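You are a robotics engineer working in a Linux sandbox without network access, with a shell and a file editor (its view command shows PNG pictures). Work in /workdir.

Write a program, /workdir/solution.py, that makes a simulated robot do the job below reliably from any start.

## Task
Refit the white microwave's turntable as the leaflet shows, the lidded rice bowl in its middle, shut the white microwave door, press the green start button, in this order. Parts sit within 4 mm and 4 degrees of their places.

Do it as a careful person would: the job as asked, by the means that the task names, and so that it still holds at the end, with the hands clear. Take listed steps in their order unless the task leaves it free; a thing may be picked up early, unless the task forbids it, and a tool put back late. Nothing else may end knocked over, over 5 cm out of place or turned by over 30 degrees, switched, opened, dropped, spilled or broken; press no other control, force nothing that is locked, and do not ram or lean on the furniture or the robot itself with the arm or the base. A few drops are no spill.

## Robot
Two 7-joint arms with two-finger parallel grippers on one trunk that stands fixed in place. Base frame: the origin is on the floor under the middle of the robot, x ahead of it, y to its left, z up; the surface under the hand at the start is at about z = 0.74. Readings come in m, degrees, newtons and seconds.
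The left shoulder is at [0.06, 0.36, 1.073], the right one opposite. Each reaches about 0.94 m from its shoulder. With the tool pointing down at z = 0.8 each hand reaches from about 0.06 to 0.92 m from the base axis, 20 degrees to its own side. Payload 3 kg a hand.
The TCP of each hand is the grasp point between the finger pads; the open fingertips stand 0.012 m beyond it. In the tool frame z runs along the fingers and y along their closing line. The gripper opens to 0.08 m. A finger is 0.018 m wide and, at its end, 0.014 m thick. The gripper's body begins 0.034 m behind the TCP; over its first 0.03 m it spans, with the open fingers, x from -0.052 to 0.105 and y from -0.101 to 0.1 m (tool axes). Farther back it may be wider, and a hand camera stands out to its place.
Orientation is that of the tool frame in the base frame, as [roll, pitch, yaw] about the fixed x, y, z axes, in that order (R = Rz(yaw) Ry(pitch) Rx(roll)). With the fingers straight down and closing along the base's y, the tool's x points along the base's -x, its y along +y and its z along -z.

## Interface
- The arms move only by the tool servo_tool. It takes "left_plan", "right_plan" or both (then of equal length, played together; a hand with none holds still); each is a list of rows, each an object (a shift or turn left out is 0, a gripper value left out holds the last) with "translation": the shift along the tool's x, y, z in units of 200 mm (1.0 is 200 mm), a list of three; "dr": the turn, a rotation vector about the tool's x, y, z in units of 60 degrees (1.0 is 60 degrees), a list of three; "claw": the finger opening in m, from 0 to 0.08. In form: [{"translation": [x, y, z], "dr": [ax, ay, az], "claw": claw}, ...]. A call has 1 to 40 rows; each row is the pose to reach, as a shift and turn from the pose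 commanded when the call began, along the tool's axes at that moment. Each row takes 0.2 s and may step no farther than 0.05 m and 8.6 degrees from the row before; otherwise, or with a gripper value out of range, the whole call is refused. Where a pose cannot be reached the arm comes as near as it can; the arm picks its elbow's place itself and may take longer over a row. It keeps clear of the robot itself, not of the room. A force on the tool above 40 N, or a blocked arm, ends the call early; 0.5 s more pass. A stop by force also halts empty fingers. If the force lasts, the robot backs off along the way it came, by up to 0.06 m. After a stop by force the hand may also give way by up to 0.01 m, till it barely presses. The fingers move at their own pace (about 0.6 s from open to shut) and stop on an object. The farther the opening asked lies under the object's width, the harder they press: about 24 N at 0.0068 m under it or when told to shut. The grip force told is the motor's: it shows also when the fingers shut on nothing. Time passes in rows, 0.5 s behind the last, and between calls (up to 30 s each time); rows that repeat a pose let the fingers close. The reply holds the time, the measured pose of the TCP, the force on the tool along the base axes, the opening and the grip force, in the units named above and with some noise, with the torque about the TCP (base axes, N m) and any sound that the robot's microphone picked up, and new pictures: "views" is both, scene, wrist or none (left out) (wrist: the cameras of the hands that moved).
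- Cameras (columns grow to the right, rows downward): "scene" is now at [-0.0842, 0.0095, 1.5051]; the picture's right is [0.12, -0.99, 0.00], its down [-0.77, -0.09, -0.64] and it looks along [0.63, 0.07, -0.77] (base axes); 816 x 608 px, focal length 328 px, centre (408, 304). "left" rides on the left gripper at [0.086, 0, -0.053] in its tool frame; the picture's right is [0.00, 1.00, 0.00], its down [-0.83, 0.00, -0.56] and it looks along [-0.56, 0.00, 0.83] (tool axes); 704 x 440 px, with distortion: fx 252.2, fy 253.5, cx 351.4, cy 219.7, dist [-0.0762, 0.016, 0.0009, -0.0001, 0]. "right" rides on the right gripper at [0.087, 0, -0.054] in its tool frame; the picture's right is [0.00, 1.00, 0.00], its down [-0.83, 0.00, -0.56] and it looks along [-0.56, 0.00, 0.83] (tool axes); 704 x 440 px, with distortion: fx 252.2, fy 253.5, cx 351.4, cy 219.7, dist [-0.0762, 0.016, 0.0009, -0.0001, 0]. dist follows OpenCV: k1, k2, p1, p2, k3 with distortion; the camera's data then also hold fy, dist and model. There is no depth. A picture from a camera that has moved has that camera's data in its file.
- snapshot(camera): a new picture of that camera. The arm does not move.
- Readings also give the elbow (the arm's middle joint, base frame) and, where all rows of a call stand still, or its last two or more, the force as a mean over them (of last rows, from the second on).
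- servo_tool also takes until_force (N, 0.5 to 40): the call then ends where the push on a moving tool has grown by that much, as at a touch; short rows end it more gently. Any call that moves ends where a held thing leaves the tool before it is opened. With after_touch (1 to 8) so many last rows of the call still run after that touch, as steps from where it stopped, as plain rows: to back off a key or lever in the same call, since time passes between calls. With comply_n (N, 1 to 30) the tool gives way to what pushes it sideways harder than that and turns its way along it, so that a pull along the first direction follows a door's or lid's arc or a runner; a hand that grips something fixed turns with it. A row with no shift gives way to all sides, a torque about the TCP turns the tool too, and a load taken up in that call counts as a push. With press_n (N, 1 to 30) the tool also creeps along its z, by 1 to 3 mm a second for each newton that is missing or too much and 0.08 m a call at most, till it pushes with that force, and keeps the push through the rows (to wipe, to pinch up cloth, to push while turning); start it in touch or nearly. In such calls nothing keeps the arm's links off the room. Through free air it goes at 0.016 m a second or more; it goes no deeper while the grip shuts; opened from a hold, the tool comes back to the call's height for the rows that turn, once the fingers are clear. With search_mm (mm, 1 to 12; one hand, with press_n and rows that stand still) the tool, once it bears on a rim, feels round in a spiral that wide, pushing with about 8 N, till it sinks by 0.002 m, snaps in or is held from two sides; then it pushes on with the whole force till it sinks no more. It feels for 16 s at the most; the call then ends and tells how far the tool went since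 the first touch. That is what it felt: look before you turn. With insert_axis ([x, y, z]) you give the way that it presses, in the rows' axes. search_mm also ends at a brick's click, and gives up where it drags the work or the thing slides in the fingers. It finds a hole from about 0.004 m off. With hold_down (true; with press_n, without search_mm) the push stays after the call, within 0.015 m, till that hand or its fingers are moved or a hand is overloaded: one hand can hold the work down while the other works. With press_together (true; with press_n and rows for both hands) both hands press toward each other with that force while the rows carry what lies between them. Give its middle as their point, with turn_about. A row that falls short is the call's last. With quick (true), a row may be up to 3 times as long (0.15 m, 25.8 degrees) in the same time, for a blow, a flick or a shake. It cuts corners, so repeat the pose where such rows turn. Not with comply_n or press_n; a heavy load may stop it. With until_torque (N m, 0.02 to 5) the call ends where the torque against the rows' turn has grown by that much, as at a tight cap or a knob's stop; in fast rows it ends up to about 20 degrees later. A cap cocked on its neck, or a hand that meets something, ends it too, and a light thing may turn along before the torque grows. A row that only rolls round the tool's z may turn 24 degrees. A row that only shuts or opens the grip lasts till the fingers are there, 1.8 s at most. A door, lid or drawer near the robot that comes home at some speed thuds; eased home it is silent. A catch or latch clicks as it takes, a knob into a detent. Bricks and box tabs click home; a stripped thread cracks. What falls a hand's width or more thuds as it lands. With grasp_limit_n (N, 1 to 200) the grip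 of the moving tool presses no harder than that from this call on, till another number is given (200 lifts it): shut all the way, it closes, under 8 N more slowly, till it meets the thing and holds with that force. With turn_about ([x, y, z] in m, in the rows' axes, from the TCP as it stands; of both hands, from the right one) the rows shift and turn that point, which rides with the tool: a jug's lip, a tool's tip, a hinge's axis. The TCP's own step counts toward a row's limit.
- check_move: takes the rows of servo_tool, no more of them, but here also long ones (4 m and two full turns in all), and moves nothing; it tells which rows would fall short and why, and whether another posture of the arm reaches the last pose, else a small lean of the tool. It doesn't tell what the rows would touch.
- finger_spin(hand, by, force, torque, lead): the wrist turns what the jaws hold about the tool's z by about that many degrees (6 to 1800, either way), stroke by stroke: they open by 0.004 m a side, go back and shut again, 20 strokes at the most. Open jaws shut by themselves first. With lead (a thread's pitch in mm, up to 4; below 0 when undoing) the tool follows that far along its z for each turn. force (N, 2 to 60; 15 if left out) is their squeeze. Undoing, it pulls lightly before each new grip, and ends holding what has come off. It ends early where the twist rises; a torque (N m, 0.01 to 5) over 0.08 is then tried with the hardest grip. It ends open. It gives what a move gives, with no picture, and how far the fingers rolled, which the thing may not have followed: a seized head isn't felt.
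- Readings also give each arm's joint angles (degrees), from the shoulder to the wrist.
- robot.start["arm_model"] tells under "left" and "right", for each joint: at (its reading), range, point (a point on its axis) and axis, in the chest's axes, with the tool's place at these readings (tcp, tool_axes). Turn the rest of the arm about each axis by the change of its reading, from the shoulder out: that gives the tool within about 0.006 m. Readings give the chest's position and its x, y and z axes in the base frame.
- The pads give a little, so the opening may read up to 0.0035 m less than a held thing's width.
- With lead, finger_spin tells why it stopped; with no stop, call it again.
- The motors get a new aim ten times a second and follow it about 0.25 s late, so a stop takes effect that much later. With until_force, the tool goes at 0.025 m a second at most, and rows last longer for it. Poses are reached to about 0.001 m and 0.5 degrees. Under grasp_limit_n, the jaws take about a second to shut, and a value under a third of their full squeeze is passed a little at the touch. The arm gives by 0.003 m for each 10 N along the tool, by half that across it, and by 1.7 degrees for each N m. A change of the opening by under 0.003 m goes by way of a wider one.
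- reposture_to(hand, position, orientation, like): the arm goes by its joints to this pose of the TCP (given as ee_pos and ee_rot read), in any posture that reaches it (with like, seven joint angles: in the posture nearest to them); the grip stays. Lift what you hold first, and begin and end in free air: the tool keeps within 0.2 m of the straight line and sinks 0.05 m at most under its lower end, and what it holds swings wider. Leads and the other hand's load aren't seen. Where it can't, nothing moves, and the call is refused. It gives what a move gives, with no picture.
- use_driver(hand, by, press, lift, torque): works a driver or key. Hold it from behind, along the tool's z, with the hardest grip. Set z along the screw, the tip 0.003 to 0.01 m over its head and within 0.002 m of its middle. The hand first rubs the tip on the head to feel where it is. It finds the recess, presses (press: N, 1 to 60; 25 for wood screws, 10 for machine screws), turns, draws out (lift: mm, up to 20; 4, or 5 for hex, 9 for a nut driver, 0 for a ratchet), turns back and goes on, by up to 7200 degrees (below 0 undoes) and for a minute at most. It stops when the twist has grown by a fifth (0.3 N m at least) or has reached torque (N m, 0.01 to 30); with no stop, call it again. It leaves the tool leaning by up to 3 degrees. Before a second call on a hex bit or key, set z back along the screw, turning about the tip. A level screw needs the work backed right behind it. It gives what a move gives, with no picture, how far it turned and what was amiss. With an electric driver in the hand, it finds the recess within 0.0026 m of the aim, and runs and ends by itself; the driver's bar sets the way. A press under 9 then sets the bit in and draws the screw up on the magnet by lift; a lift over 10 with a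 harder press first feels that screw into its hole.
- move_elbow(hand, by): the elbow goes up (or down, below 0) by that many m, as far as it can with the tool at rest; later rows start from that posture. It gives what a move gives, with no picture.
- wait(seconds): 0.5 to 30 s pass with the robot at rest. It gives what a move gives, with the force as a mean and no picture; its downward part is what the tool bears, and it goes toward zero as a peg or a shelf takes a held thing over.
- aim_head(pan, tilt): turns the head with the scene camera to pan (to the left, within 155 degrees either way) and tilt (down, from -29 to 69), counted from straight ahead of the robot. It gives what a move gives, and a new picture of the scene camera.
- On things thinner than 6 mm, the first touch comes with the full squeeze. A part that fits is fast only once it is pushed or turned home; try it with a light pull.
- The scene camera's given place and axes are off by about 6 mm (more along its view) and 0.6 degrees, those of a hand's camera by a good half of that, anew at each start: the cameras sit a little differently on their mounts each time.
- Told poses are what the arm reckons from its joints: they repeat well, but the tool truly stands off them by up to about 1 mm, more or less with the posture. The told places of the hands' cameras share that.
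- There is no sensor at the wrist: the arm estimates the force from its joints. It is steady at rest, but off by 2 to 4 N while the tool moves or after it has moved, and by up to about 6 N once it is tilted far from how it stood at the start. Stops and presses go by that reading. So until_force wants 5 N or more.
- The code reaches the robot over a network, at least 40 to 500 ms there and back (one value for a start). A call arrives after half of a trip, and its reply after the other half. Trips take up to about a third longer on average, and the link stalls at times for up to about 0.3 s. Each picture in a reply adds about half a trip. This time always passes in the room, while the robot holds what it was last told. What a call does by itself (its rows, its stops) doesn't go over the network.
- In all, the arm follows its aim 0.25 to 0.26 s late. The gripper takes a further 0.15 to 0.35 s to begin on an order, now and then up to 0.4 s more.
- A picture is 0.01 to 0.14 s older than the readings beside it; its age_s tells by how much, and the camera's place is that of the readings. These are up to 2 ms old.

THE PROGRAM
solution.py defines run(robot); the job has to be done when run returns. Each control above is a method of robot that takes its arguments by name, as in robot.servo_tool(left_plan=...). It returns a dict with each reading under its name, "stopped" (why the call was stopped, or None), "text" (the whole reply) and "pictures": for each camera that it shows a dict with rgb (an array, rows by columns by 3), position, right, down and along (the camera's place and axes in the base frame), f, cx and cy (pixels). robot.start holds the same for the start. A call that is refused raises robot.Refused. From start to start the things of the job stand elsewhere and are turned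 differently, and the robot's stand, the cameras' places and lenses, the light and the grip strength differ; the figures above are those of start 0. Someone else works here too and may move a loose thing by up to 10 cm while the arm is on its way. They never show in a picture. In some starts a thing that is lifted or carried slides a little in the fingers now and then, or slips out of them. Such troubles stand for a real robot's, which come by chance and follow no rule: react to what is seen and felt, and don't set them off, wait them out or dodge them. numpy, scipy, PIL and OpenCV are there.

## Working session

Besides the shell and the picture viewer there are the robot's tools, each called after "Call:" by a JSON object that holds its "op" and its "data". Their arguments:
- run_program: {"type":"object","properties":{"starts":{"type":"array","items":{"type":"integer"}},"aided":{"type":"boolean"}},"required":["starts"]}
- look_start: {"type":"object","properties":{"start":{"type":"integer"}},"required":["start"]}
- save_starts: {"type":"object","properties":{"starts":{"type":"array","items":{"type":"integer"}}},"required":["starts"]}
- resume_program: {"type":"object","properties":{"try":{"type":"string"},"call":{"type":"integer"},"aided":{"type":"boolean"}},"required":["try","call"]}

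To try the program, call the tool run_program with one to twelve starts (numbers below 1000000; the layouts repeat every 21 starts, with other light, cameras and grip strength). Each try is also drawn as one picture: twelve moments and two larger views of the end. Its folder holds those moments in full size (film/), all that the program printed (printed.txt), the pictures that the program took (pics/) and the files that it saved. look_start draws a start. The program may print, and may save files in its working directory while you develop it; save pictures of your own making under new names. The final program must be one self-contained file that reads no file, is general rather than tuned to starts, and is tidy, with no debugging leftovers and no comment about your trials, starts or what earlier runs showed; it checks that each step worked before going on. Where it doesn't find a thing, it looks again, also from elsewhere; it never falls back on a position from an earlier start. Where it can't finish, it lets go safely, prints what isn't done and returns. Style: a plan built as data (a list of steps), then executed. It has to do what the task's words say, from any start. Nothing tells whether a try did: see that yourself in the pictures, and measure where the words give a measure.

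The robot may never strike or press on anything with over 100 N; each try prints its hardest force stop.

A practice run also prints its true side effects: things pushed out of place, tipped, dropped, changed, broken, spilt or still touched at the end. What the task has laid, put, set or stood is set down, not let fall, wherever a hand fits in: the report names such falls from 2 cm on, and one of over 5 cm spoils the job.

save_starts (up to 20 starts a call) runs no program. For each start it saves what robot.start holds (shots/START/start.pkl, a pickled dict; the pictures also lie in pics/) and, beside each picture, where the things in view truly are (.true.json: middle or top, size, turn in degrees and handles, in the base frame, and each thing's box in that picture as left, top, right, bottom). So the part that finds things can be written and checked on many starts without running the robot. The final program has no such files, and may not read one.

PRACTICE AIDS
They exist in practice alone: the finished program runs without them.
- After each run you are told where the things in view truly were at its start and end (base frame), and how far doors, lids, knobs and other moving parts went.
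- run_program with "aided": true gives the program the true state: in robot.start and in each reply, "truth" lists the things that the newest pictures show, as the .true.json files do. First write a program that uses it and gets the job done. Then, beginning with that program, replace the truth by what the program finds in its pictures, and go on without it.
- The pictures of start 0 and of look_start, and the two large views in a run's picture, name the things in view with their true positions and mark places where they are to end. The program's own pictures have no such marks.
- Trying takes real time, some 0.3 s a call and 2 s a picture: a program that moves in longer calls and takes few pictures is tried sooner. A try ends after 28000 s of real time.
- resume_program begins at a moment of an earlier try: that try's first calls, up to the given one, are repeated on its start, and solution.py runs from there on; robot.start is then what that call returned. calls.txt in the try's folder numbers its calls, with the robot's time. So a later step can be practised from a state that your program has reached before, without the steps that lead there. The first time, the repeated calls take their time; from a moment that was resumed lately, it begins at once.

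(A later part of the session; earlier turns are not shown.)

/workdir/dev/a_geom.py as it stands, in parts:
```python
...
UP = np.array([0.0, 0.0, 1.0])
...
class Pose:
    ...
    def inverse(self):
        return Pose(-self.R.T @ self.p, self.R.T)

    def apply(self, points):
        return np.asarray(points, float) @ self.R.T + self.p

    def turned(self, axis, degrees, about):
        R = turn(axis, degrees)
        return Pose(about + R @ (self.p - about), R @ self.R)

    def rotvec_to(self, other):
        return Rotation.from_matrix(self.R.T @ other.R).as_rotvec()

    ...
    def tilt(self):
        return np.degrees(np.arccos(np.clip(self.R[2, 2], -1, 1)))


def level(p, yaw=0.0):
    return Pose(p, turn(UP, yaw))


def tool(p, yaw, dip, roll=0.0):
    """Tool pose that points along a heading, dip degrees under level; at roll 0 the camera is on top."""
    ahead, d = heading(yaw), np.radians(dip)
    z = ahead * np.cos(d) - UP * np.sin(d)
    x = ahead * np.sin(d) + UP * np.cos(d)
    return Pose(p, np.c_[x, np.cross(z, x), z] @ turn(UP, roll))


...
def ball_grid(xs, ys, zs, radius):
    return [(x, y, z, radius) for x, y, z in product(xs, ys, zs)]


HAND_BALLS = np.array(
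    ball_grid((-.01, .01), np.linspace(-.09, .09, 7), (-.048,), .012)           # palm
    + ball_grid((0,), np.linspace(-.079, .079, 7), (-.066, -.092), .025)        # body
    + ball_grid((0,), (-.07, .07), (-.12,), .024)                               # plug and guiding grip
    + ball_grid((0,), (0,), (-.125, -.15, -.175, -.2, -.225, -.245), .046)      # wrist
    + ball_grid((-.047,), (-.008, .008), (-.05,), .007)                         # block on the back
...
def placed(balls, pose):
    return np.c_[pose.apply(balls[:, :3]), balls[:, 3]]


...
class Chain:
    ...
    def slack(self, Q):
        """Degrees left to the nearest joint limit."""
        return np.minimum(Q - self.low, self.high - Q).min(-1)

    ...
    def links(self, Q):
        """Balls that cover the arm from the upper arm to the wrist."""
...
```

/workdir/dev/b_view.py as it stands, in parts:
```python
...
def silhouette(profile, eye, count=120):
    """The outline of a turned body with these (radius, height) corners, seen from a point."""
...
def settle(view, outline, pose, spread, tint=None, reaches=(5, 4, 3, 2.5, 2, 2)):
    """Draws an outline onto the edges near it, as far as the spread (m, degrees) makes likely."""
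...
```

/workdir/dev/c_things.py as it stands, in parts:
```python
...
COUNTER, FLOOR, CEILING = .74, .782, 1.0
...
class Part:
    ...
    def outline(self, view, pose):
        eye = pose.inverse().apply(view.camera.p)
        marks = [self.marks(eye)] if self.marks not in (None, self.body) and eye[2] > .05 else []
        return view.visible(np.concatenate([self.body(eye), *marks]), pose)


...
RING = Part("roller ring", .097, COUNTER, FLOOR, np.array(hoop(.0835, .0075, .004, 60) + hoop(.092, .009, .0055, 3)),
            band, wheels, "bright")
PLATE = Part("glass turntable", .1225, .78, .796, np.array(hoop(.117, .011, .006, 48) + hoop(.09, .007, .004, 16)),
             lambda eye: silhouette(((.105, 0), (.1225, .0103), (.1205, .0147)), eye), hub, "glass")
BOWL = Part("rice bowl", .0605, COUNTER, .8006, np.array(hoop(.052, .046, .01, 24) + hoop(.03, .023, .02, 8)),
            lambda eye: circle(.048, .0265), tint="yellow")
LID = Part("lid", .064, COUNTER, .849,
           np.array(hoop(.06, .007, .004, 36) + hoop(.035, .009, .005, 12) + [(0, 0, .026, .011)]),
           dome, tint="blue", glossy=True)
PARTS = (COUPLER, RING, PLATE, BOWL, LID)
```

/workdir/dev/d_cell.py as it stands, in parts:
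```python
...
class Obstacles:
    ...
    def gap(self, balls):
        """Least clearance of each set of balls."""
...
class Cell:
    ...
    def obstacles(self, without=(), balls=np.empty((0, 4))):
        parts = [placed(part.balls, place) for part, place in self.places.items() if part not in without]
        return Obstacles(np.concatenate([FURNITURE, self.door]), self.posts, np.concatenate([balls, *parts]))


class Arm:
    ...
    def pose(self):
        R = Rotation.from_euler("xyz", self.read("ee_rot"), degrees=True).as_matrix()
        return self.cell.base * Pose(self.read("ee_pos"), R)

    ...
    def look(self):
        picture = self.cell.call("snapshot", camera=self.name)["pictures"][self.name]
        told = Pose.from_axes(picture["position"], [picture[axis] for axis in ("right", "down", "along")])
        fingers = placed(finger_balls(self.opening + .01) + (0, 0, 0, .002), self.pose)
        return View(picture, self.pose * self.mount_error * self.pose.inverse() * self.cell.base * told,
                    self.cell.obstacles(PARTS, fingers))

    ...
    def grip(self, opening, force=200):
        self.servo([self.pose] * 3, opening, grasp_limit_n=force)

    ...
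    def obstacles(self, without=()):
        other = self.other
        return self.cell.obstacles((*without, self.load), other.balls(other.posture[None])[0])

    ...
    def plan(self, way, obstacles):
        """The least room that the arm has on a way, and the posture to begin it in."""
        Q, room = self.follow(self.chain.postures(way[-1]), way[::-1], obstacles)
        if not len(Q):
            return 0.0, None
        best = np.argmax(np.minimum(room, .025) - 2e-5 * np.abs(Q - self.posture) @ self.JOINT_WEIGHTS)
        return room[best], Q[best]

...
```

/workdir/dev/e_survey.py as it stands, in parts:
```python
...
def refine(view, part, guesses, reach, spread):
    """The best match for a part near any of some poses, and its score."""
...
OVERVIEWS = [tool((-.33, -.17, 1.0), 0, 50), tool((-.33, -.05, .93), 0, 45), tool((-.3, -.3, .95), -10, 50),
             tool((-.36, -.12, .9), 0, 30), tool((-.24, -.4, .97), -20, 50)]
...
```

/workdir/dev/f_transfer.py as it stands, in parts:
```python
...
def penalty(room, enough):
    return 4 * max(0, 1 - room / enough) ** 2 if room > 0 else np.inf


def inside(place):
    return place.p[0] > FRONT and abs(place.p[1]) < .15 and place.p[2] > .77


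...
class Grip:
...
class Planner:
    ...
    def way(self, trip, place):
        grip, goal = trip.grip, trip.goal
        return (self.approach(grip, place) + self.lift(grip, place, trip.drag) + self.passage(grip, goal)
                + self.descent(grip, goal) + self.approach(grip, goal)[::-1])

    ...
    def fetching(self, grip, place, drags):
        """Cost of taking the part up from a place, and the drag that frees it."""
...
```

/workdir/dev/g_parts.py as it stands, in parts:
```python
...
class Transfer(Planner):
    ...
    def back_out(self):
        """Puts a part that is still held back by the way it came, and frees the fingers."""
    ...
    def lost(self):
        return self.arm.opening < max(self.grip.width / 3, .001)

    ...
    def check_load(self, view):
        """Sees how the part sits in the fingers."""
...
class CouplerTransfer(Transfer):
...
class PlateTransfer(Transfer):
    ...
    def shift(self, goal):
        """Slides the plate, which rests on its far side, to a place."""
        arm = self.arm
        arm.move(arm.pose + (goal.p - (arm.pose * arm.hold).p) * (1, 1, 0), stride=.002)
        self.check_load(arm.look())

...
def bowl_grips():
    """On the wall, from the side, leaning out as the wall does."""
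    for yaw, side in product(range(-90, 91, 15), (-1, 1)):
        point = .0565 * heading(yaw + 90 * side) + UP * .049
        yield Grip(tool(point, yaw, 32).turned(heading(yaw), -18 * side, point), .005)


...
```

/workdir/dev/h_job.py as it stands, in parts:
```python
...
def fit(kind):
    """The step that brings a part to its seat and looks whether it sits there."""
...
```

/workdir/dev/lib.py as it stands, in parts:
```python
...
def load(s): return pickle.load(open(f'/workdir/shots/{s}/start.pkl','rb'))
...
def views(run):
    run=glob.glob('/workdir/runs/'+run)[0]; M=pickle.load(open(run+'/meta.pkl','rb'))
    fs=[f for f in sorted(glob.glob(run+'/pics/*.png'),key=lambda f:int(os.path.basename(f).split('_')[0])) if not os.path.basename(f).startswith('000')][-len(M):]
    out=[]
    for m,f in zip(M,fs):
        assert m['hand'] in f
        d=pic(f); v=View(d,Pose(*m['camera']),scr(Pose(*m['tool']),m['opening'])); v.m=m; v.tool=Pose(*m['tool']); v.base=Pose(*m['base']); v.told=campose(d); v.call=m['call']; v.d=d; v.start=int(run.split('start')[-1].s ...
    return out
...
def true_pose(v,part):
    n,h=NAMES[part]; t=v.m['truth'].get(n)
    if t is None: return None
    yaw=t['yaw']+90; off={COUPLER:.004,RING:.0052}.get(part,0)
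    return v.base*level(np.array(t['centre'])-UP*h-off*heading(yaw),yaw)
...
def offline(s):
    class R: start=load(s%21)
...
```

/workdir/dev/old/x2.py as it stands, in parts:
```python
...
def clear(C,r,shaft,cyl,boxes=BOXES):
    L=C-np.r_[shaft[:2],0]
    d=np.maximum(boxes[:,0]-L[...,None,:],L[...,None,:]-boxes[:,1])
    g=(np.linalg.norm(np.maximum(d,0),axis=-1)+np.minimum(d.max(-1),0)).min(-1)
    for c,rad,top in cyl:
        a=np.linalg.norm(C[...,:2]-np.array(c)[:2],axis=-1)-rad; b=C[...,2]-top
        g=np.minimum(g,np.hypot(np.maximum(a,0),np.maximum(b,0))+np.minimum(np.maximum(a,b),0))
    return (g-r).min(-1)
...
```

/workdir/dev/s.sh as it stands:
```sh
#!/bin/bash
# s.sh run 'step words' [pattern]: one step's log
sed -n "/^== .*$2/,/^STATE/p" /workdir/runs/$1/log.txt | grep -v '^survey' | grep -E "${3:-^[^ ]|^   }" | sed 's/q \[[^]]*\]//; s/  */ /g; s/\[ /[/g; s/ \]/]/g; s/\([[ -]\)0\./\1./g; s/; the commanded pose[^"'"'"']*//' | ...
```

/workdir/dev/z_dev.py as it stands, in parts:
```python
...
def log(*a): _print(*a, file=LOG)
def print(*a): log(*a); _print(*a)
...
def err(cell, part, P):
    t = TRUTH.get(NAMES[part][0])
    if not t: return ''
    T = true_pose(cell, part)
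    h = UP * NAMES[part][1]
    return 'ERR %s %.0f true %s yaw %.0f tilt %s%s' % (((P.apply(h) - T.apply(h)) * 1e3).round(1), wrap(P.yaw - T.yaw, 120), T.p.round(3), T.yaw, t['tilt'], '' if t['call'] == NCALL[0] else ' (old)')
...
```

```bash
cd /workdir/dev && f(){ grep -E "^  #($2) " ../runs/$1/log.txt | sed 's/  */ /g' | cut -c1-130; }; f 038_start12 '145|21[0-9]'; f 038_start2 '25[4-9]|260';  ./s.sh 038_start12 bowl | sed -n '6,14p'; for s in 1 2 5; do ./s.sh 038_start$s bowl | tail -5 | head -3;  ./s.sh 038_start$s lid | tail -7 | head -5; done; python3 - <<'EOF'
from lib import *
for s,h,q in ((2,'left',[56, 59, -42, 95, -34, 9, -89]),):
    c=offline(s); a=getattr(c,h); L=a.chain.links(np.array([q],float))[0]; G=c.obstacles(PARTS).gap(L[:,None]); print(G.round(3),L[G.argmin()].round(3))
    B=placed(HAND_BALLS,a.chain.pose(q)); G=c.obstacles(PARTS).gap(B[:,None]); print(G.min(),B[G.argmin()])
EOF
```

```text
 #145 r serv t282 [-0.1196 -0.0471 0.8697] h-21 d32 F [ 1.8 -1.7 -4.5] o0.0049 g25 q [-83, -50, 126, 113, -44, 28, -45] {'stopped'
 #211 l serv t408 [-0.1805 -0.0027 1.0154] h4 d46 F [ 0.6 -0.4 -2.3] o0.0211 g25 q [-39, -31, 74, 154, -4, 1, 50] 
 #213 l serv t409 [-0.1806 -0.0028 1.0152] h4 d46 F [ 0.7 -0.2 -2.3] o0.0216 g7 q [-39, -31, 74, 154, -4, 1, 50] 
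 #214 l serv t414 [-0.1833 -0.0004 1.023 ] h0 d22 F [ 0.8 0.2 -3.5] o0.0216 g6 q [-50, -55, 91, 161, 6, -26, 60] 
 #215 l serv t416 [-0.184 -0.0005 1.0228] h0 d22 F [ 0.1 0.4 -3.3] o0.0211 g24 q [-50, -55, 91, 161, 6, -26, 60] 
 #216 l serv t417 [-0.1841 -0.0003 0.9922] h0 d22 F [ 0.5 -1.1 -4.4] o0.0211 g24 q [-54, -58, 97, 160, 7, -28, 64] 
 #218 l serv t419 [-0.1388 0.0012 0.9235] h2 d23 F [ 1.1 -0.1 -2.7] o0.0211 g24 q [-69, -68, 108, 151, 5, -33, 74] 
 #219 l serv t428 [-0.2626 -0.1157 0.9433] h12 d46 F [-0.3 0.4 -2.7] o0.0211 g24 q [-40, -40, 95, 146, -8, 15, 82] 
 #254 l serv t494 [-0.1796 -0.0022 1.0155] h3 d46 F [-0.2 -1.7 -1.5] o0.0208 g36 q [105, 22, -84, 138, -33, 1, 66] 
 #256 l serv t496 [-0.1797 -0.0023 1.0153] h3 d46 F [-0.4 -1.7 -1.4] o0.0213 g6 q [105, 22, -84, 138, -33, 1, 66] 
 #257 l serv t502 [-0.1769 0.0009 1.0226] h-3 d22 F [ 0.5 -1.6 -1.5] o0.0213 g6 q [105, 56, -85, 144, -13, -33, 70] 
 #258 l serv t504 [-0.1769 0.001 1.0229] h-3 d22 F [ 0.2 -1.8 -0.8] o0.0208 g34 q [105, 56, -85, 144, -13, -33, 70] 
 #259 l serv t504 [-0.1778 0.0016 1.0122] h-2 d22 F [ 0.2 -1.3 -1.3] o0.0208 g33 q [104, 54, -81, 145, -5, -33, 62] 
 #260 l serv t513 [-0.2636 -0.1321 0.9319] h16 d45 F [ 0.8 -1. -1.1] o0.0208 g33 q [116, 43, -71, 132, -6, 15, 78] 
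stand the rice bowl in its middle: the right arm did not get through: stopped in row 17 (right hand): the force on the tool passed its limit at 40 N (the readings ar
trip right h-49 d30 w .005 drag [. .] to [.001 -.001 .801] 30 cost 2.8 2s
confirm [-.0003 . .] .74 ERR [-.2 -2. .4] -3 true [-.277 -.142 .74] yaw 3 tilt 0
confirm [.0002 .0006 .] .74 ERR [-.1 -1.4 .4] -3 true [-.277 -.142 .74] yaw 3 tilt 0
load [.0065 -.0023 .0024] tilt 6.0 .7 ERR [1.2 -.9 -1.8] -1 true [-.274 -.146 .821] yaw -1 tilt 5
load [-.0009 -.0005 .0004] tilt .9 .67 ERR [.1 -1.4 -.8] -0 true [-. .001 .808] yaw 30 tilt 1
inspect rice bowl [.0031 -.0006 .8006] 0 .73 ERR [1.3 -2.4 .] -31 true [.002 .002 .801] yaw 31 tilt 0
 free [.0036 -.0007 .8004] tilt 1.1 .74 ERR [1.3 -2.3 -.1] -31 true [.002 .002 .801] yaw 31 tilt 0
STATE 4 call 182 t 345.3 
load [-.0026 -.0001 -.0003] tilt 1.5 .58 ERR [-.1 -.1 .4] -3 true [-.18 .003 .957] yaw 11 tilt 1
load [-.0003 .0003 .0002] tilt .2 .6 ERR [.3 .5 .5] -5 true [. . .86] yaw 13 tilt 1
inspect lid [.0006 -.0005 .849] 0 .7 ERR [.1 .2 -.] -14 true [. -.001 .849] yaw 14 tilt 0
load [-.0004 .0015 -.0003] tilt 1.7 .46 ERR [.2 .4 -1.2] -2 true [-.225 -.312 .758] yaw -3 tilt 0
load [.0025 -.0001 -.0002] tilt .9 .68 ERR [1.9 .2 -.6] -2 true [-.177 .002 .978] yaw 12 tilt 2
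load [-.0026 -.0001 -.0003] tilt 1.5 .58 ERR [-.1 -.1 .4] -3 true [-.18 .003 .957] yaw 11 tilt 1
load [-.0003 .0003 .0002] tilt .2 .6 ERR [.3 .5 .5] -5 true [. . .86] yaw 13 tilt 1
inspect lid [.0006 -.0005 .849] 0 .7 ERR [.1 .2 -.] -14 true [. -.001 .849] yaw 14 tilt 0
load [-.0042 -.0003 -.0001] tilt .8 .63 ERR [-1. .4 -.7] -5 true [-.181 -.002 .958] yaw -36 tilt 0
load [-.0001 -.0002 -.0001] tilt .4 .63 ERR [-.3 .4 -.7] -4 true [-.002 -.001 .86] yaw -36 tilt 1
inspect lid [-.0015 -.0013 .849] 0 .58 ERR [-.9 -.1 .1] 36 true [-.001 -.001 .849] yaw -36 tilt 0
load [. .0005 -.0006] tilt 1.2 .64 ERR [-.2 -.2 -.4] -5 true [-.247 -.275 .758] yaw 8 tilt 0
load [.0015 .0009 -.0046] tilt 1.2 .76 ERR [1.8 1.1 -1.6] -5 true [-.176 -.002 .974] yaw -35 tilt 1
load [-.0042 -.0003 -.0001] tilt .8 .63 ERR [-1. .4 -.7] -5 true [-.181 -.002 .958] yaw -36 tilt 0
load [-.0001 -.0002 -.0001] tilt .4 .63 ERR [-.3 .4 -.7] -4 true [-.002 -.001 .86] yaw -36 tilt 1
inspect lid [-.0015 -.0013 .849] 0 .58 ERR [-.9 -.1 .1] 36 true [-.001 -.001 .849] yaw -36 tilt 0
load [-.0041 -.0009 -.0004] tilt .5 .6 ERR [-2.2 1. -.6] 12 true [-.179 -.002 .957] yaw -53 tilt 0
load [.0002 -.0001 -.0004] tilt .3 .64 ERR [-2.1 .7 -.8] 12 true [.002 -.002 .86] yaw -53 tilt 1
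inspect lid [.0011 -.0013 .849] 0 .67 ERR [-.9 . .1] 52 true [.002 -.001 .849] yaw -52 tilt 0
load [.001 .0025 -.0013] tilt 1.3 .64 ERR [-.8 -.4 -1.4] 10 true [-.242 -.271 .758] yaw -8 tilt 0
load [.0001 .0011 -.0007] tilt .4 .74 ERR [.3 1.3 -1.6] 13 true [-.178 -.003 .977] yaw -49 tilt 1
load [-.0041 -.0009 -.0004] tilt .5 .6 ERR [-2.2 1. -.6] 12 true [-.179 -.002 .957] yaw -53 tilt 0
load [.0002 -.0001 -.0004] tilt .3 .64 ERR [-2.1 .7 -.8] 12 true [.002 -.002 .86] yaw -53 tilt 1
inspect lid [.0011 -.0013 .849] 0 .67 ERR [-.9 . .1] 52 true [.002 -.001 .849] yaw -52 tilt 0
[0.132 0.14  0.05  0.168 0.135 0.11  0.096 0.11  0.109 0.1   0.084 0.053 0.004] [-0.177  0.019  0.967  0.052]
0.002084672540426255 [-0.1671 -0.0704  0.9682  0.046 ]
```

```bash
cd /workdir/dev
cat > /tmp/t.py <<'EOF'
import sys; sys.path.insert(0,'/workdir/dev')
from lib import *
D=[]
for r in ('037_start0','038_start1','038_start2','038_start5','038_start12'):
    for v in views(r):
        t=v.m['truth'].get('small glass turntable'); by=v.m['by'][0]
        if not t: continue
        T=true_pose(v,PLATE)
        if v.m['load']=='glass turntable' and inside(T) and t['tilt']<10:
            D.append(('held%d'%(t['tilt']>5),v,T.turned((0,1,0),t['tilt'],T.p+UP*.004),(.002,.002,.002,2,2,3)))
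        elif by=='confirm' and v.tool.p[1]<-.33 and abs(v.tool.R[2,0])<.3: D.append(('confirm',v,T,(.003,.003,0,0,0,2)))
        elif by=='look_from' and inside(T) and abs(v.tool.p[0]+.13)<.01: D.append(('inspect',v,T,(.003,.003,0,0,0,2)))
print(len(D))
def ev(prof):
    PLATE.body=lambda eye: silhouette(prof,eye); R={}
    for k,v,T,sp in D:
        P=T
        for reaches in ((7,6,5),(4,3,3),(2.5,2,2)): P,s=settle(v,PLATE.outline(v,P),P,sp,'glass',reaches)
        R.setdefault(k,[]).append([*((P.apply(UP*.004)-T.apply(UP*.004))*1e3),s*100])
    print(np.array(prof).ravel()*1e3,*['%s %s+-%s'%(k[-5:],np.mean(x,0).round(1),np.std(x,0)[:2].round(1)) for k,x in sorted(R.items())],flush=True)
b=np.array(((.105,0),(.1225,.0103),(.1205,.0147)))
ev(b)
for i,d in ((0,-.0015),(1,.001),(2,-.001),(3,.001),(4,-.001),(5,-.001)):
    p=b.copy(); p.ravel()[i]+=d; ev(p)
EOF
time python3 /tmp/t.py | sed 's/  */ /g'
```

```text
36
[105. 0. 122.5 10.3 120.5 14.7] nfirm [ 2.1 0.6 0. 56.1]+-[1.2 0.5] held0 [ 0.5 -0.2 0.9 60.5]+-[1. 2.3] held1 [ 1.7 1.3 0.7 64.3]+-[0.8 0.7] spect [ 0.3 -0.6 0. 52.8]+-[0.2 0.9]
[103.5 0. 122.5 10.3 120.5 14.7] nfirm [ 2.1 0.6 0. 56.1]+-[1.2 0.5] held0 [ 0.4 -1.4 1. 58.5]+-[0.9 2.3] held1 [ 0.6 0.5 0.8 63.6]+-[1.1 0.6] spect [ 0.3 -0.6 0. 52.8]+-[0.2 0.9]
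[105. 1. 122.5 10.3 120.5 14.7] nfirm [ 2.1 0.6 0. 56.1]+-[1.2 0.5] held0 [ 0.4 -1.3 1. 58.6]+-[1. 2.2] held1 [ 0.4 0.7 0.7 61.3]+-[1. 0.7] spect [ 0.3 -0.6 0. 52.8]+-[0.2 0.9]
[105. 0. 121.5 10.3 120.5 14.7] nfirm [ 1.1 0.5 0. 55.1]+-[1.2 0.6] held0 [-0. -0.2 0.9 64.5]+-[0.4 2.5] held1 [ 1.2 1.2 0.8 64.8]+-[0.5 0.7] spect [-0.7 -0.6 0. 51.3]+-[0.2 0.9]
[105. 0. 122.5 11.3 120.5 14.7] nfirm [ 1.1 0.4 0. 56.5]+-[1.1 0.6] held0 [ 0.3 0.7 0.8 66.5]+-[0.3 0.5] held1 [ 0.7 1.1 0.9 64.2]+-[0.6 0.8] spect [ 0.2 -0.5 0. 52.8]+-[0.2 0.9]
[105. 0. 122.5 10.3 119.5 14.7] nfirm [ 2.1 0.7 0. 55. ]+-[1.2 0.5] held0 [ 0.1 -0.4 1.1 59.8]+-[1.2 2.3] held1 [ 1.5 1.3 0.8 64.5]+-[0.6 0.7] spect [ 0.3 -0.4 0. 53.1]+-[0.2 0.9]
[105. 0. 122.5 10.3 120.5 13.7] nfirm [ 2.1 0.7 0. 53.9]+-[1.2 0.5] held0 [-0.2 -2.2 1.9 58.6]+-[0.8 3.2] held1 [ 0.6 0.6 1.7 63.1]+-[0.8 0.8] spect [ 0.3 -0.3 0. 53. ]+-[0.2 0.9]
real	0m11.878s
user	0m10.970s
sys	0m0.856s
```

```bash
cd /workdir/dev && sed -i '/^b=np.array/,$d' /tmp/t.py && cat >> /tmp/t.py <<'EOF'
for p in (((.104,0),(.1225,.0118),(.1205,.015)),((.1042,0),(.1225,.0115),(.1205,.0153)),((.104,0),(.1223,.0113),(.1205,.015)),((.1035,0),(.1225,.0118),(.1205,.0155)),((.1045,0),(.1225,.012),(.1205,.0147))): ev(p)
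EOF
python3 /tmp/t.py | sed 's/  */ /g'
```

```text
36
[104. 0. 122.5 11.8 120.5 15. ] nfirm [ 0.6 0.2 0. 56.7]+-[1.1 0.5] held0 [ 0.2 0.7 0.4 66.9]+-[0.4 0.3] held1 [ 0.2 0.6 0.7 65.8]+-[0.4 0.7] spect [ 0.2 -0.6 0. 52.3]+-[0.2 1. ]
[104.2 0. 122.5 11.5 120.5 15.3] nfirm [ 0.9 0.4 0. 56.7]+-[1.1 0.5] held0 [ 0.5 0.4 0.2 66.5]+-[0.5 2.3] held1 [ 0.8 0.9 0.4 64.7]+-[0.6 0.9] spect [ 0.2 -0.6 0. 52.4]+-[0.2 1. ]
[104. 0. 122.3 11.3 120.5 15. ] nfirm [ 0.9 0.4 0. 56.5]+-[1.1 0.5] held0 [ 0.2 0.2 0.5 66.2]+-[0.5 2.3] held1 [ 0.4 0.6 0.7 65.3]+-[0.6 0.8] spect [ 0. -0.6 0. 51.9]+-[0.2 1. ]
[103.5 0. 122.5 11.8 120.5 15.5] nfirm [ 0.6 0.3 0. 56.5]+-[1.1 0.5] held0 [ 0.5 0.9 -0. 67.4]+-[0.3 0.4] held1 [ 0.5 0.5 0.2 65.1]+-[0.7 0.8] spect [ 0.2 -0.6 0. 51.9]+-[0.2 1. ]
[104.5 0. 122.5 12. 120.5 14.7] nfirm [ 0.4 0.1 0. 56.2]+-[1.1 0.5] held0 [-0.2 0.3 0.7 65.1]+-[0.4 0.3] held1 [ 0.1 0.7 1. 64.4]+-[0.3 0.7] spect [ 0.1 -0.5 0. 52.4]+-[0.2 1. ]
```

```bash
cd /workdir/dev && ./rep.py <<'EOF'
@@ c_things.py
((.105, 0), (.1225, .0103), (.1205, .0147))
==>
((.104, 0), (.1225, .0118), (.1205, .015))
@@ c_things.py
SHAFT_TOP = np.array([0, 0, .789])
==>
SHAFT_TOP = np.array([0, 0, .788])
@@ c_things.py
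.02, COUNTER, FLOOR, np.array
==>
.02, COUNTER, .783, np.array
@@ a_geom.py
    + ball_grid((0,), (0,), (-.125, -.15, -.175, -.2, -.225, -.245), .046)      # wrist
==>
    + ball_grid((0,), (0,), (-.125, -.15, -.175), .046)                         # wrist
    + ball_grid((0,), (0,), (-.2, -.225, -.245), .049)
@@ a_geom.py
(0, -.01, .052))]
==>
(0, -.01, .054))]
@@ d_cell.py
.002 * (self.chain.slack(Q) + 1)], 0)
==>
.0013 * (self.chain.slack(Q) + 1)], 0)
@@ e_survey.py
    """The best match for a part near any of some poses, and its score."""
==>
    """The best match for a part near any of some poses, of which the first is the likeliest, and its score."""
@@ e_survey.py
    for pose, score in sorted(starts, key=lambda start: -start[1])[:4]:
==>
    for pose, score in [(guesses[0], 0)] + sorted(starts, key=lambda start: -start[1])[:3]:
@@ e_survey.py
    return max(fits, key=lambda fit: fit[1])


OVERVIEWS
==>
    return max(fits, key=lambda fit: fit[1] - 6 * np.linalg.norm(fit[0].p - guesses[0].p)
               - .3 * np.linalg.norm(guesses[0].rotvec_to(fit[0])))


OVERVIEWS
@@ g_parts.py
for degrees in range(-9, 10, 3)]
==>
for degrees in (0, -4, 4, -8, 8, -13, 13)]
@@ g_parts.py
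                for pitch, roll in product(range(-14, 15, 2), range(-6, 7, 2))]
==>
                for pitch, roll in product(sorted(range(-14, 15, 2), key=abs), (0, -3, 3, -6, 6))]
@@ g_parts.py
        """The grip as it has turned out."""
        return Grip(self.arm.hold.inverse(), self.grip.width)
==>
        """The grip as it has turned out, but for the part's tilt."""
        part = self.arm.pose * self.arm.hold
        return Grip(level(part.p, part.yaw).inverse() * self.arm.pose, self.grip.width)
@@ g_parts.py
        self.shift(goal + (.004, 0, 0))
        self.shift(goal)
==>
        self.shift(goal + (-.001, 0, 0))
@@ g_parts.py
            self.shift(goal + np.array(aside) / 1000)
        self.shift(goal)
==>
            self.shift(goal + np.array(aside) / 1000)
        ring, score = refine(self.shift(goal), RING, [self.cell.places[RING]], .006, (.003, .003, 0, 0, 0, 3))
        log('ringfit', ring.p, round(float(score), 2), err(self.cell, RING, ring))
        if ring.p[0] > .002:
            self.shift(goal + (min(ring.p[0] - .001, .003), 0, 0))
            self.shift(goal)
@@ g_parts.py
        That pushes the ring to the back of its track; the plate goes as far past its place and draws the ring back.
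==>
        That pushes the ring to the back of its track; if it stays there, a stroke to and fro draws it forward again.
@@ g_parts.py
* (1, 1, 0), stride=.002)
        self.check_load(arm.look())
==>
* (1, 1, 0), stride=.002)
        self.check_load(view := arm.look())
        return view
@@ g_parts.py
        return [front, front + (over.p[0] - front.p[0] - .06, 0, 0), over]
==>
        return [front, front + (over.p[0] - front.p[0] - .06, 0, 0), over]

    def bring(self, goal):
        """The hand also makes up for the bowl's tilt."""
        return goal * self.arm.hold.inverse()
@@ g_parts.py
list(bowl_grips()), .816, .006, .004
==>
list(bowl_grips()), .819, .006, .004
@@ f_transfer.py
                cost += cost < best.cost and penalty(arm.plan(self.way(trip, place), self.around)[0], .018)
==>
                cost += sum(1 + 2 * (grip is failed.grip) for failed in self.cell.failures if arm is failed.arm)
                cost += cost < best.cost and 2 * penalty(arm.plan(self.way(trip, place), self.around)[0], .018)
@@ d_cell.py
        self.sounds = []
==>
        self.sounds = []
        self.failures = []      # trips of the present step that were stopped on the way
@@ g_parts.py
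        except Trouble:
            self.back_out()
==>
        except Trouble:
            self.cell.failures += [trip] * (not self.lost())
            self.back_out()
@@ h_job.py
    for attempt in range(step.attempts):
==>
    cell.failures.clear()
    for attempt in range(step.attempts):
EOF
(python3 t1.py CouplerTransfer > /tmp/c.txt &  python3 t1.py RingTransfer > /tmp/r.txt; python3 t1.py PlateTransfer > /tmp/p.txt;  wait); cat /tmp/c.txt /tmp/r.txt /tmp/p.txt | sed 's/  */ /g; s/\[ /[/g; s/ \]/]/g; s/\([[ -]\)0\./\1./g; s/drag \[. .\]//; s/to \[. .\]/seat/; s/pick//'
```

```text
0 [-.222 .015] -3 right  h27 d58 w .03  to [-.34 -.2] 0 h30 d58 cost 7.9 [.029] gap 15.1 24.6 14s
 [-.34 -.2] 0 right  h0 d40 w .0337  seat 20 h20 d40 cost 6.6 [.007] gap 19.5 6.7 14s
1 [-.202 -.036] 4 right  h4 d70 under w .0086  to [-.3 -.28] -40 h-40 d70 cost 7.8 [.028] gap 11.6 10.3 12s
 [-.3 -.28] -40 left  h80 d40 w .0337  seat -100 h20 d40 cost 5.3 [.01] gap 21.6 6.7 12s
2 [-.226 .077] -8 right  h52 d44 w .0337  to [-.34 -.24] 0 h60 d44 cost 8.5 [.03] gap 10.0 10.7 9s
 [-.34 -.24] 0 left  h0 d40 w .0337  seat 20 h20 d40 cost 7.2 [.008] gap 20.9 6.7 10s
3 [-.172 -.082] -2 right  h-14 d83 w .0337  to [-.34 -.04] -20 h-32 d83 cost 9.7 [.043] gap 10.8 16.4 11s
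 [-.34 -.04] -20 right  h-20 d40 w .0337  seat 0 h0 d40 cost 4.8 [.016] gap 19.6 6.7 11s
4 [-.183 -.111] 17 right  h-31 d83 under w .0337  to [-.34 -.24] 120 h72 d83 cost 16.6 [.032] gap 3.4 15.9 8s
 [-.34 -.24] 120 left  h-0 d40 w .0337  seat 140 h20 d40 cost 6.4 [.008] gap 20.9 6.7 9s
5 [-.343 -.271] -17 left  h-17 d40 w .0337  seat 10 h10 d40 cost 3.6 [.013] gap 26.7 6.7 1s
6 [-.16 -.005] -28 right  h-28 d70 w .0337  to [-.34 -.24] 20 h20 d70 cost 12.0 [.026] gap 12.6 29.9 9s
 [-.34 -.24] 20 left  h20 d40 w .0337  seat 20 h20 d40 cost 5.4 [.015] gap 22.5 6.7 10s
7 [-.145 -.041] 8 left  h-10 d70 w .03 drag [-.02 -.02] to [-.34 .04] 140 h122 d70 cost 17.2 [.025] gap 11.9 20.0 11s
 [-.34 .04] 140 right  h20 d40 w .0337  seat 130 h10 d40 cost 7.0 [.007] gap 13.4 6.7 12s
8 [-.1634 -.1428] -53 NONE
9 [-.241 .067] 5 right  h65 d70 under w .0337  to [-.26 .04] -20 h40 d70 cost 9.8 [.043] gap 15.3 15.0 12s
 [-.26 .04] -20 left  h100 d40 w .0337  seat -100 h20 d40 cost 8.2 [.028] gap 3.9 6.7 25s
10 [-.216 .08] 12 right  h72 d70 under w .0086  to [-.34 -.2] 0 h60 d70 cost 8.4 [.041] gap 8.4 22.9 11s
 [-.34 -.2] 0 right  h0 d40 w .0337  seat 20 h20 d40 cost 6.0 [.007] gap 19.5 6.7 11s
11 [-.187 -.086] 19 left  h-11 d83 w .03  to [-.34 -.24] 120 h90 d83 cost 14.9 [.044] gap 5.0 19.2 8s
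 [-.34 -.24] 120 left  h-0 d40 w .0337  seat 140 h20 d40 cost 5.5 [.013] gap 20.9 6.7 9s
12 [-.176 -.043] -10 right  h-70 d83 w .0086  to [-.34 -.28] -20 h-80 d83 cost 11.4 [.023] gap 10.4 27.0 13s
 [-.34 -.28] -20 right  h-20 d40 w .0337  seat 20 h20 d40 cost 7.2 [.007] gap 7.7 6.7 14s
13 [-.183 -.088] -21 right  h-21 d83 w .0086  to [-.34 .04] -100 h-100 d83 cost 10.7 [.028] gap 7.9 33.5 11s
 [-.34 .04] -100 right  h20 d40 w .0337  seat -110 h10 d40 cost 5.6 [.007] gap 13.4 6.7 12s
14 [-.359 -.027] 180 right  h-30 d58 w .03  to [-.34 -.28] -120 h30 d58 cost 6.2 [.02] gap 31.4 29.4 11s
 [-.34 -.28] -120 left  h-0 d40 w .0337  seat -100 h20 d40 cost 4.6 [.015] gap 11.9 6.7 12s
15 [-.229 -.003] 26 right  h56 d70 w .03  to [-.34 -.28] -20 h10 d70 cost 11.1 [.023] gap 14.0 32.2 13s
 [-.34 -.28] -20 right  h-20 d40 w .0337  seat 20 h20 d40 cost 9.3 [.007] gap 13.3 6.7 27s
16 [-.222 .082] 36 right  h66 d70 under w .03  to [-.34 -.2] 20 h50 d70 cost 5.7 [.035] gap 10.4 17.4 7s
 [-.34 -.2] 20 left  h20 d40 w .0337  seat 10 h10 d40 cost 3.5 [.019] gap 22.5 6.7 7s
17 [-.293 .035] 1 right  h61 d58 w .0337  to [-.34 -.28] 0 h60 d58 cost 4.9 [.027] gap 17.7 27.4 11s
 [-.34 -.28] 0 left  h0 d40 w .0337  seat 10 h10 d40 cost 3.7 [.019] gap 28.8 6.7 12s
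18 [-.147 -.1] 17 left  h-13 d58 w .03 drag [-.02 .02] to [-.34 -.24] 80 h50 d58 cost 19.6 [.026] gap 3.6 30.4 8s
 [-.34 -.24] 80 left  h80 d40 w .0337  seat 20 h20 d40 cost 7.2 [.02] gap 5.7 6.7 9s
19 [-.193 -.098] 33 right  h-15 d83 w .0337  to [-.34 -.24] 120 h72 d83 cost 15.6 [.025] gap 4.4 23.3 8s
 [-.34 -.24] 120 left  h-0 d40 w .0337  seat 140 h20 d40 cost 6.5 [.008] gap 20.9 6.7 9s
20 [-.179 -.1587] -4 NONE
0 [-.238 .054] 4 right  h64 d42 w .006 drag [. -.02] seat -10 h50 d42 cost 7.1 [.02] gap 8.2 5.7 2s
1 [-.241 .071] 6 right  h76 d42 w .006 drag [. -.04] seat -20 h50 d42 cost 10.8 [.02] gap 8.2 5.7 3s
2 [-.247 .073] 5 right  h75 d42 w .006 drag [. -.04] seat -20 h50 d42 cost 10.8 [.022] gap 8.2 5.7 3s
3 [-.262 .068] 12 right  h72 d42 w .006 drag [. -.04] seat -10 h50 d42 cost 7.8 [.022] gap 8.2 5.7 3s
4 [-.234 .05] 6 right  h66 d42 w .006 drag [. -.02] seat -10 h50 d42 cost 7.1 [.022] gap 8.2 5.7 3s
5 [-.202 .083] 150 right  h80 d42 w .006 drag [-.02 -.04] seat 110 h40 d42 cost 6.7 [.017] gap 8.2 8.2 3s
6 [-.24 .057] 5 left  h65 d42 w .006 drag [. -.02] seat -10 h50 d42 cost 8.3 [.025] gap 8.2 5.7 3s
7 [-.203 .054] 8 right  h68 d42 w .006 drag [-.04 -.02] seat -10 h50 d42 cost 8.5 [.013] gap 8.2 5.7 3s
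8 [-.213 .068] 23 left  h73 d42 w .006 drag [-.02 -.04] seat -10 h40 d42 cost 7.2 [.025] gap 8.2 8.2 3s
9 [-.234 .071] 7 right  h77 d42 w .006 drag [. -.04] seat -20 h50 d42 cost 11.5 [.013] gap 8.2 5.7 3s
10 [-.245 .066] -12 right  h68 d42 w .006 drag [. -.04] seat -30 h50 d42 cost 16.0 [.02] gap 8.2 5.7 4s
11 [-.26 .062] -2 left  h68 d42 w .006 drag [. -.02] seat -20 h50 d42 cost 11.6 [.027] gap 8.2 5.7 3s
12 [-.233 .066] -4 left  h66 d42 w .006 drag [. -.04] seat -20 h50 d42 cost 13.3 [.021] gap 6.2 5.7 3s
13 [-.212 .047] -15 right  h55 d42 w .006 drag [-.02 -.02] seat -20 h50 d42 cost 15.2 [.012] gap 3.2 5.7 3s
14 [-.211 .059] 1 left  h61 d42 w .006 drag [-.02 -.02] seat -10 h50 d42 cost 9.5 [.027] gap 7.3 5.7 4s
15 [-.252 .025] 0 left  h50 d42 w .006  seat -10 h40 d42 cost 6.5 [.015] gap 8.2 8.2 3s
16 [-.247 .068] 14 left  h74 d42 w .006 drag [. -.04] seat -10 h50 d42 cost 8.7 [.025] gap 8.2 5.7 3s
17 [-.258 .052] 9 right  h59 d42 w .006 drag [. -.02] seat -10 h40 d42 cost 5.6 [.016] gap 8.2 8.2 3s
18 [-.233 .065] 7 right  h67 d42 w .006 drag [. -.02] seat -10 h50 d42 cost 8.2 [.022] gap 8.2 5.7 2s
19 [-.235 .061] 3 right  h63 d42 w .006 drag [. -.02] seat -10 h50 d42 cost 8.1 [.022] gap 8.0 5.7 2s
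20 [-.203 .07] -135 right  h85 d50 w .006 drag [-.04 -.04] to [-.26 .] -140 h80 d50 cost 14.6 [.033] gap 13.9 8.8 5s
 [-.26 .] -140 left  h40 d42 w .006 drag [.02 .] seat -130 h50 d42 cost 8.4 [.02] gap 8.2 5.7 8s
0 [-.088 -.436] 5 right  h-27 d30 w .008  seat 32 h-0 d35 cost 2.7 [.031] gap 6.1 11.7 1s
1 [-.093 -.451] -3 right  h-23 d30 w .008  seat 20 h0 d35 cost 2.6 [.03] gap 6.1 11.7 0s
2 [-.108 -.435] 6 right  h-26 d30 w .008  seat 32 h-0 d35 cost 2.7 [.03] gap 6.1 11.7 0s
3 [-.111 -.461] -7 right  h-27 d30 w .008  seat 20 h0 d35 cost 2.6 [.03] gap 6.1 11.7 0s
4 [-.123 -.455] -3 right  h-15 d30 w .008  seat 12 h0 d35 cost 2.2 [.018] gap 9.2 11.7 0s
5 [-.144 -.457] -8 right  h-24 d30 w .008  seat 16 h-0 d35 cost .9 [.021] gap 16.2 11.7 0s
6 [-.109 -.433] 8 right  h-24 d30 w .008  seat 32 h-0 d35 cost 9.3 [.002] gap 6.1 11.7 1s
7 [-.121 -.441] 0 right  h-20 d30 w .008  seat 20 h0 d35 cost 2.5 [.018] gap 6.5 11.7 1s
8 [-.131 -.46] -4 right  h-20 d30 w .008  seat 16 h-0 d35 cost 1.5 [.015] gap 10.7 11.7 0s
9 [-.133 -.436] 0 right  h-20 d30 w .008  seat 20 h0 d35 cost 1.1 [.016] gap 12.0 11.7 0s
10 [-.152 -.471] -10 right  h-18 d30 w .008  seat 8 h-0 d35 cost 3.1 [.017] gap 29.2 11.7 0s
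11 [-.107 -.437] 6 NONE
12 [-.139 -.469] -3 right  h-23 d30 w .008  seat 20 h0 d35 cost 3.4 [.009] gap 13.5 11.7 1s
13 [-.118 -.47] -6 right  h-22 d30 w .008  seat 16 h-0 d35 cost 4.2 [.018] gap 6.1 11.7 1s
14 [-.115 -.452] 2 right  h-30 d30 w .008  seat 32 h-0 d35 cost 7.7 [.004] gap 6.1 11.7 1s
15 [-.036 -.441] 14 right  h-18 d30 w .008  seat 32 h-0 d35 cost 3.3 [.022] gap 6.1 11.7 0s
16 [-.109 -.454] -5 right  h-33 d30 w .008  seat 28 h-0 d35 cost 4.3 [.012] gap 6.1 11.7 1s
17 [-.082 -.47] -4 right  h-28 d30 w .008  seat 24 h0 d35 cost 11.4 [.003] gap 6.1 11.7 1s
18 [-.063 -.437] 7 right  h-25 d30 w .008  seat 32 h-0 d35 cost 2.7 [.03] gap 6.1 11.7 0s
19 [-.102 -.448] -1 right  h-21 d30 w .008  seat 20 h0 d35 cost 2.6 [.03] gap 6.1 11.7 0s
20 [-.104 -.461] 0 right  h-24 d30 w .008  seat 24 h0 d35 cost 2.8 [.017] gap 6.1 11.7 1s
```

```bash
cd /workdir/dev && for r in 037_start1 038_start1; do grep -nE '^survey rice|^==' ../runs/$r/log.txt | cut -c1-60 | tr '\n' ';' | sed 's/survey rice bowl//g; s/  */ /g'; echo; done; python3 - <<'EOF'
from lib import *
for r in ('037_start1','038_start1'):
    last=None
    for m in pickle.load(open(f'/workdir/runs/{r}/meta.pkl','rb')):
        t=m['truth'].get('bowl of lemon rice')
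        if t and t['centre']!=last: print(r,m['call'],m['by'],t['centre'],m['tool'][0].round(2)); last=t['centre']
        elif t and m['call']<110: print(m['call'],end=' ')
for s in (4,7,8,11,18,19,20):
    out=[]
    for gone in (None,BOWL,LID,RING):
        c=offline(s); c.places.pop(gone,None); t=CouplerTransfer(c)
        out.append(round(float(min(t.fetching(g,t.place,t.drags)[0] for g in t.grips)),1))
    print(s,out,offline(s).places[BOWL].p)
EOF
```

```text
1:== find the microwave;10:== put the drive coupler on the shaft;15: [-0.2875 -0.1358 0.74 ] 0 0.79 ERR [-1;40: [-0.3205 -0.1863 0.74 ] 0 0.78 ERR [-1;83:== lay the roller ring in its track;87: [-0.3204 -0.1861 0.74 ] 0 0.79 ERR [-1;121:== set the glass turntable on the coupler;124: [-0.3206 -0.1864 0.74 ] 0 0.79 ERR [-;
1:== find the microwave;10:== put the drive coupler on the shaft;15: [-0.2879 -0.1351 0.74 ] 0 0.79 ERR [-1;40: [-0.2878 -0.135 0.74 ] 0 0.79 ERR [-1;85:== lay the roller ring in its track;89: [-0.2879 -0.1352 0.74 ] 0 0.79 ERR [-1;123:== set the glass turntable on the coupler;126: [-0.2879 -0.135 0.74 ] 0 0.78 ERR [-;172:== stand the rice bowl in its middle;174: [-0.2878 -0.1349 0.74 ] 0 0.78 ERR [-;202:== put the lid on the bowl;239:== shut the door;255:== press the green start button;
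037_start1 3 ['calibrate_camera', 'get_ready'] [0.442, 0.026, 0.767] [0.31 0.36 1.31]
4 6 10 12 14 037_start1 16 ['confirm', 'fetch'] [0.409, -0.025, 0.767] [-0.19 -0.04  0.81]
19 23 34 45 48 52 55 70 72 79 82 86 89 101 103 107 038_start1 3 ['calibrate_camera', 'get_ready'] [0.442, 0.026, 0.767] [0.31 0.36 1.31]
4 6 10 12 14 16 19 23 34 46 49 53 56 72 74 81 84 88 91 103 105 109 038_start1 153 ['fetch', 'run'] [0.444, 0.026, 0.848] [-0.32 -0.18  0.87]
038_start1 156 ['seat', 'run'] [0.73, 0.158, 0.835] [-0.03 -0.05  0.86]
038_start1 163 ['look_from', 'inspect'] [0.73, 0.16, 0.828] [-0.17  0.    0.87]
4 [6.6, 0.6, 6.6, 6.6] [-0.289  -0.134   0.7395]
7 [5.8, 5.3, 5.8, 0.9] [-0.289  -0.134   0.7395]
8 [inf, 4.1, inf, inf] [-0.3    -0.133   0.7395]
11 [4.4, 0.6, 4.4, 4.4] [-0.289  -0.134   0.7395]
18 [9.0, 3.5, 9.0, 9.0] [-0.289  -0.134   0.7395]
19 [5.8, 0.3, 5.8, 5.8] [-0.289  -0.134   0.7395]
20 [inf, 4.3, inf, inf] [-0.311  -0.143   0.7395]
```

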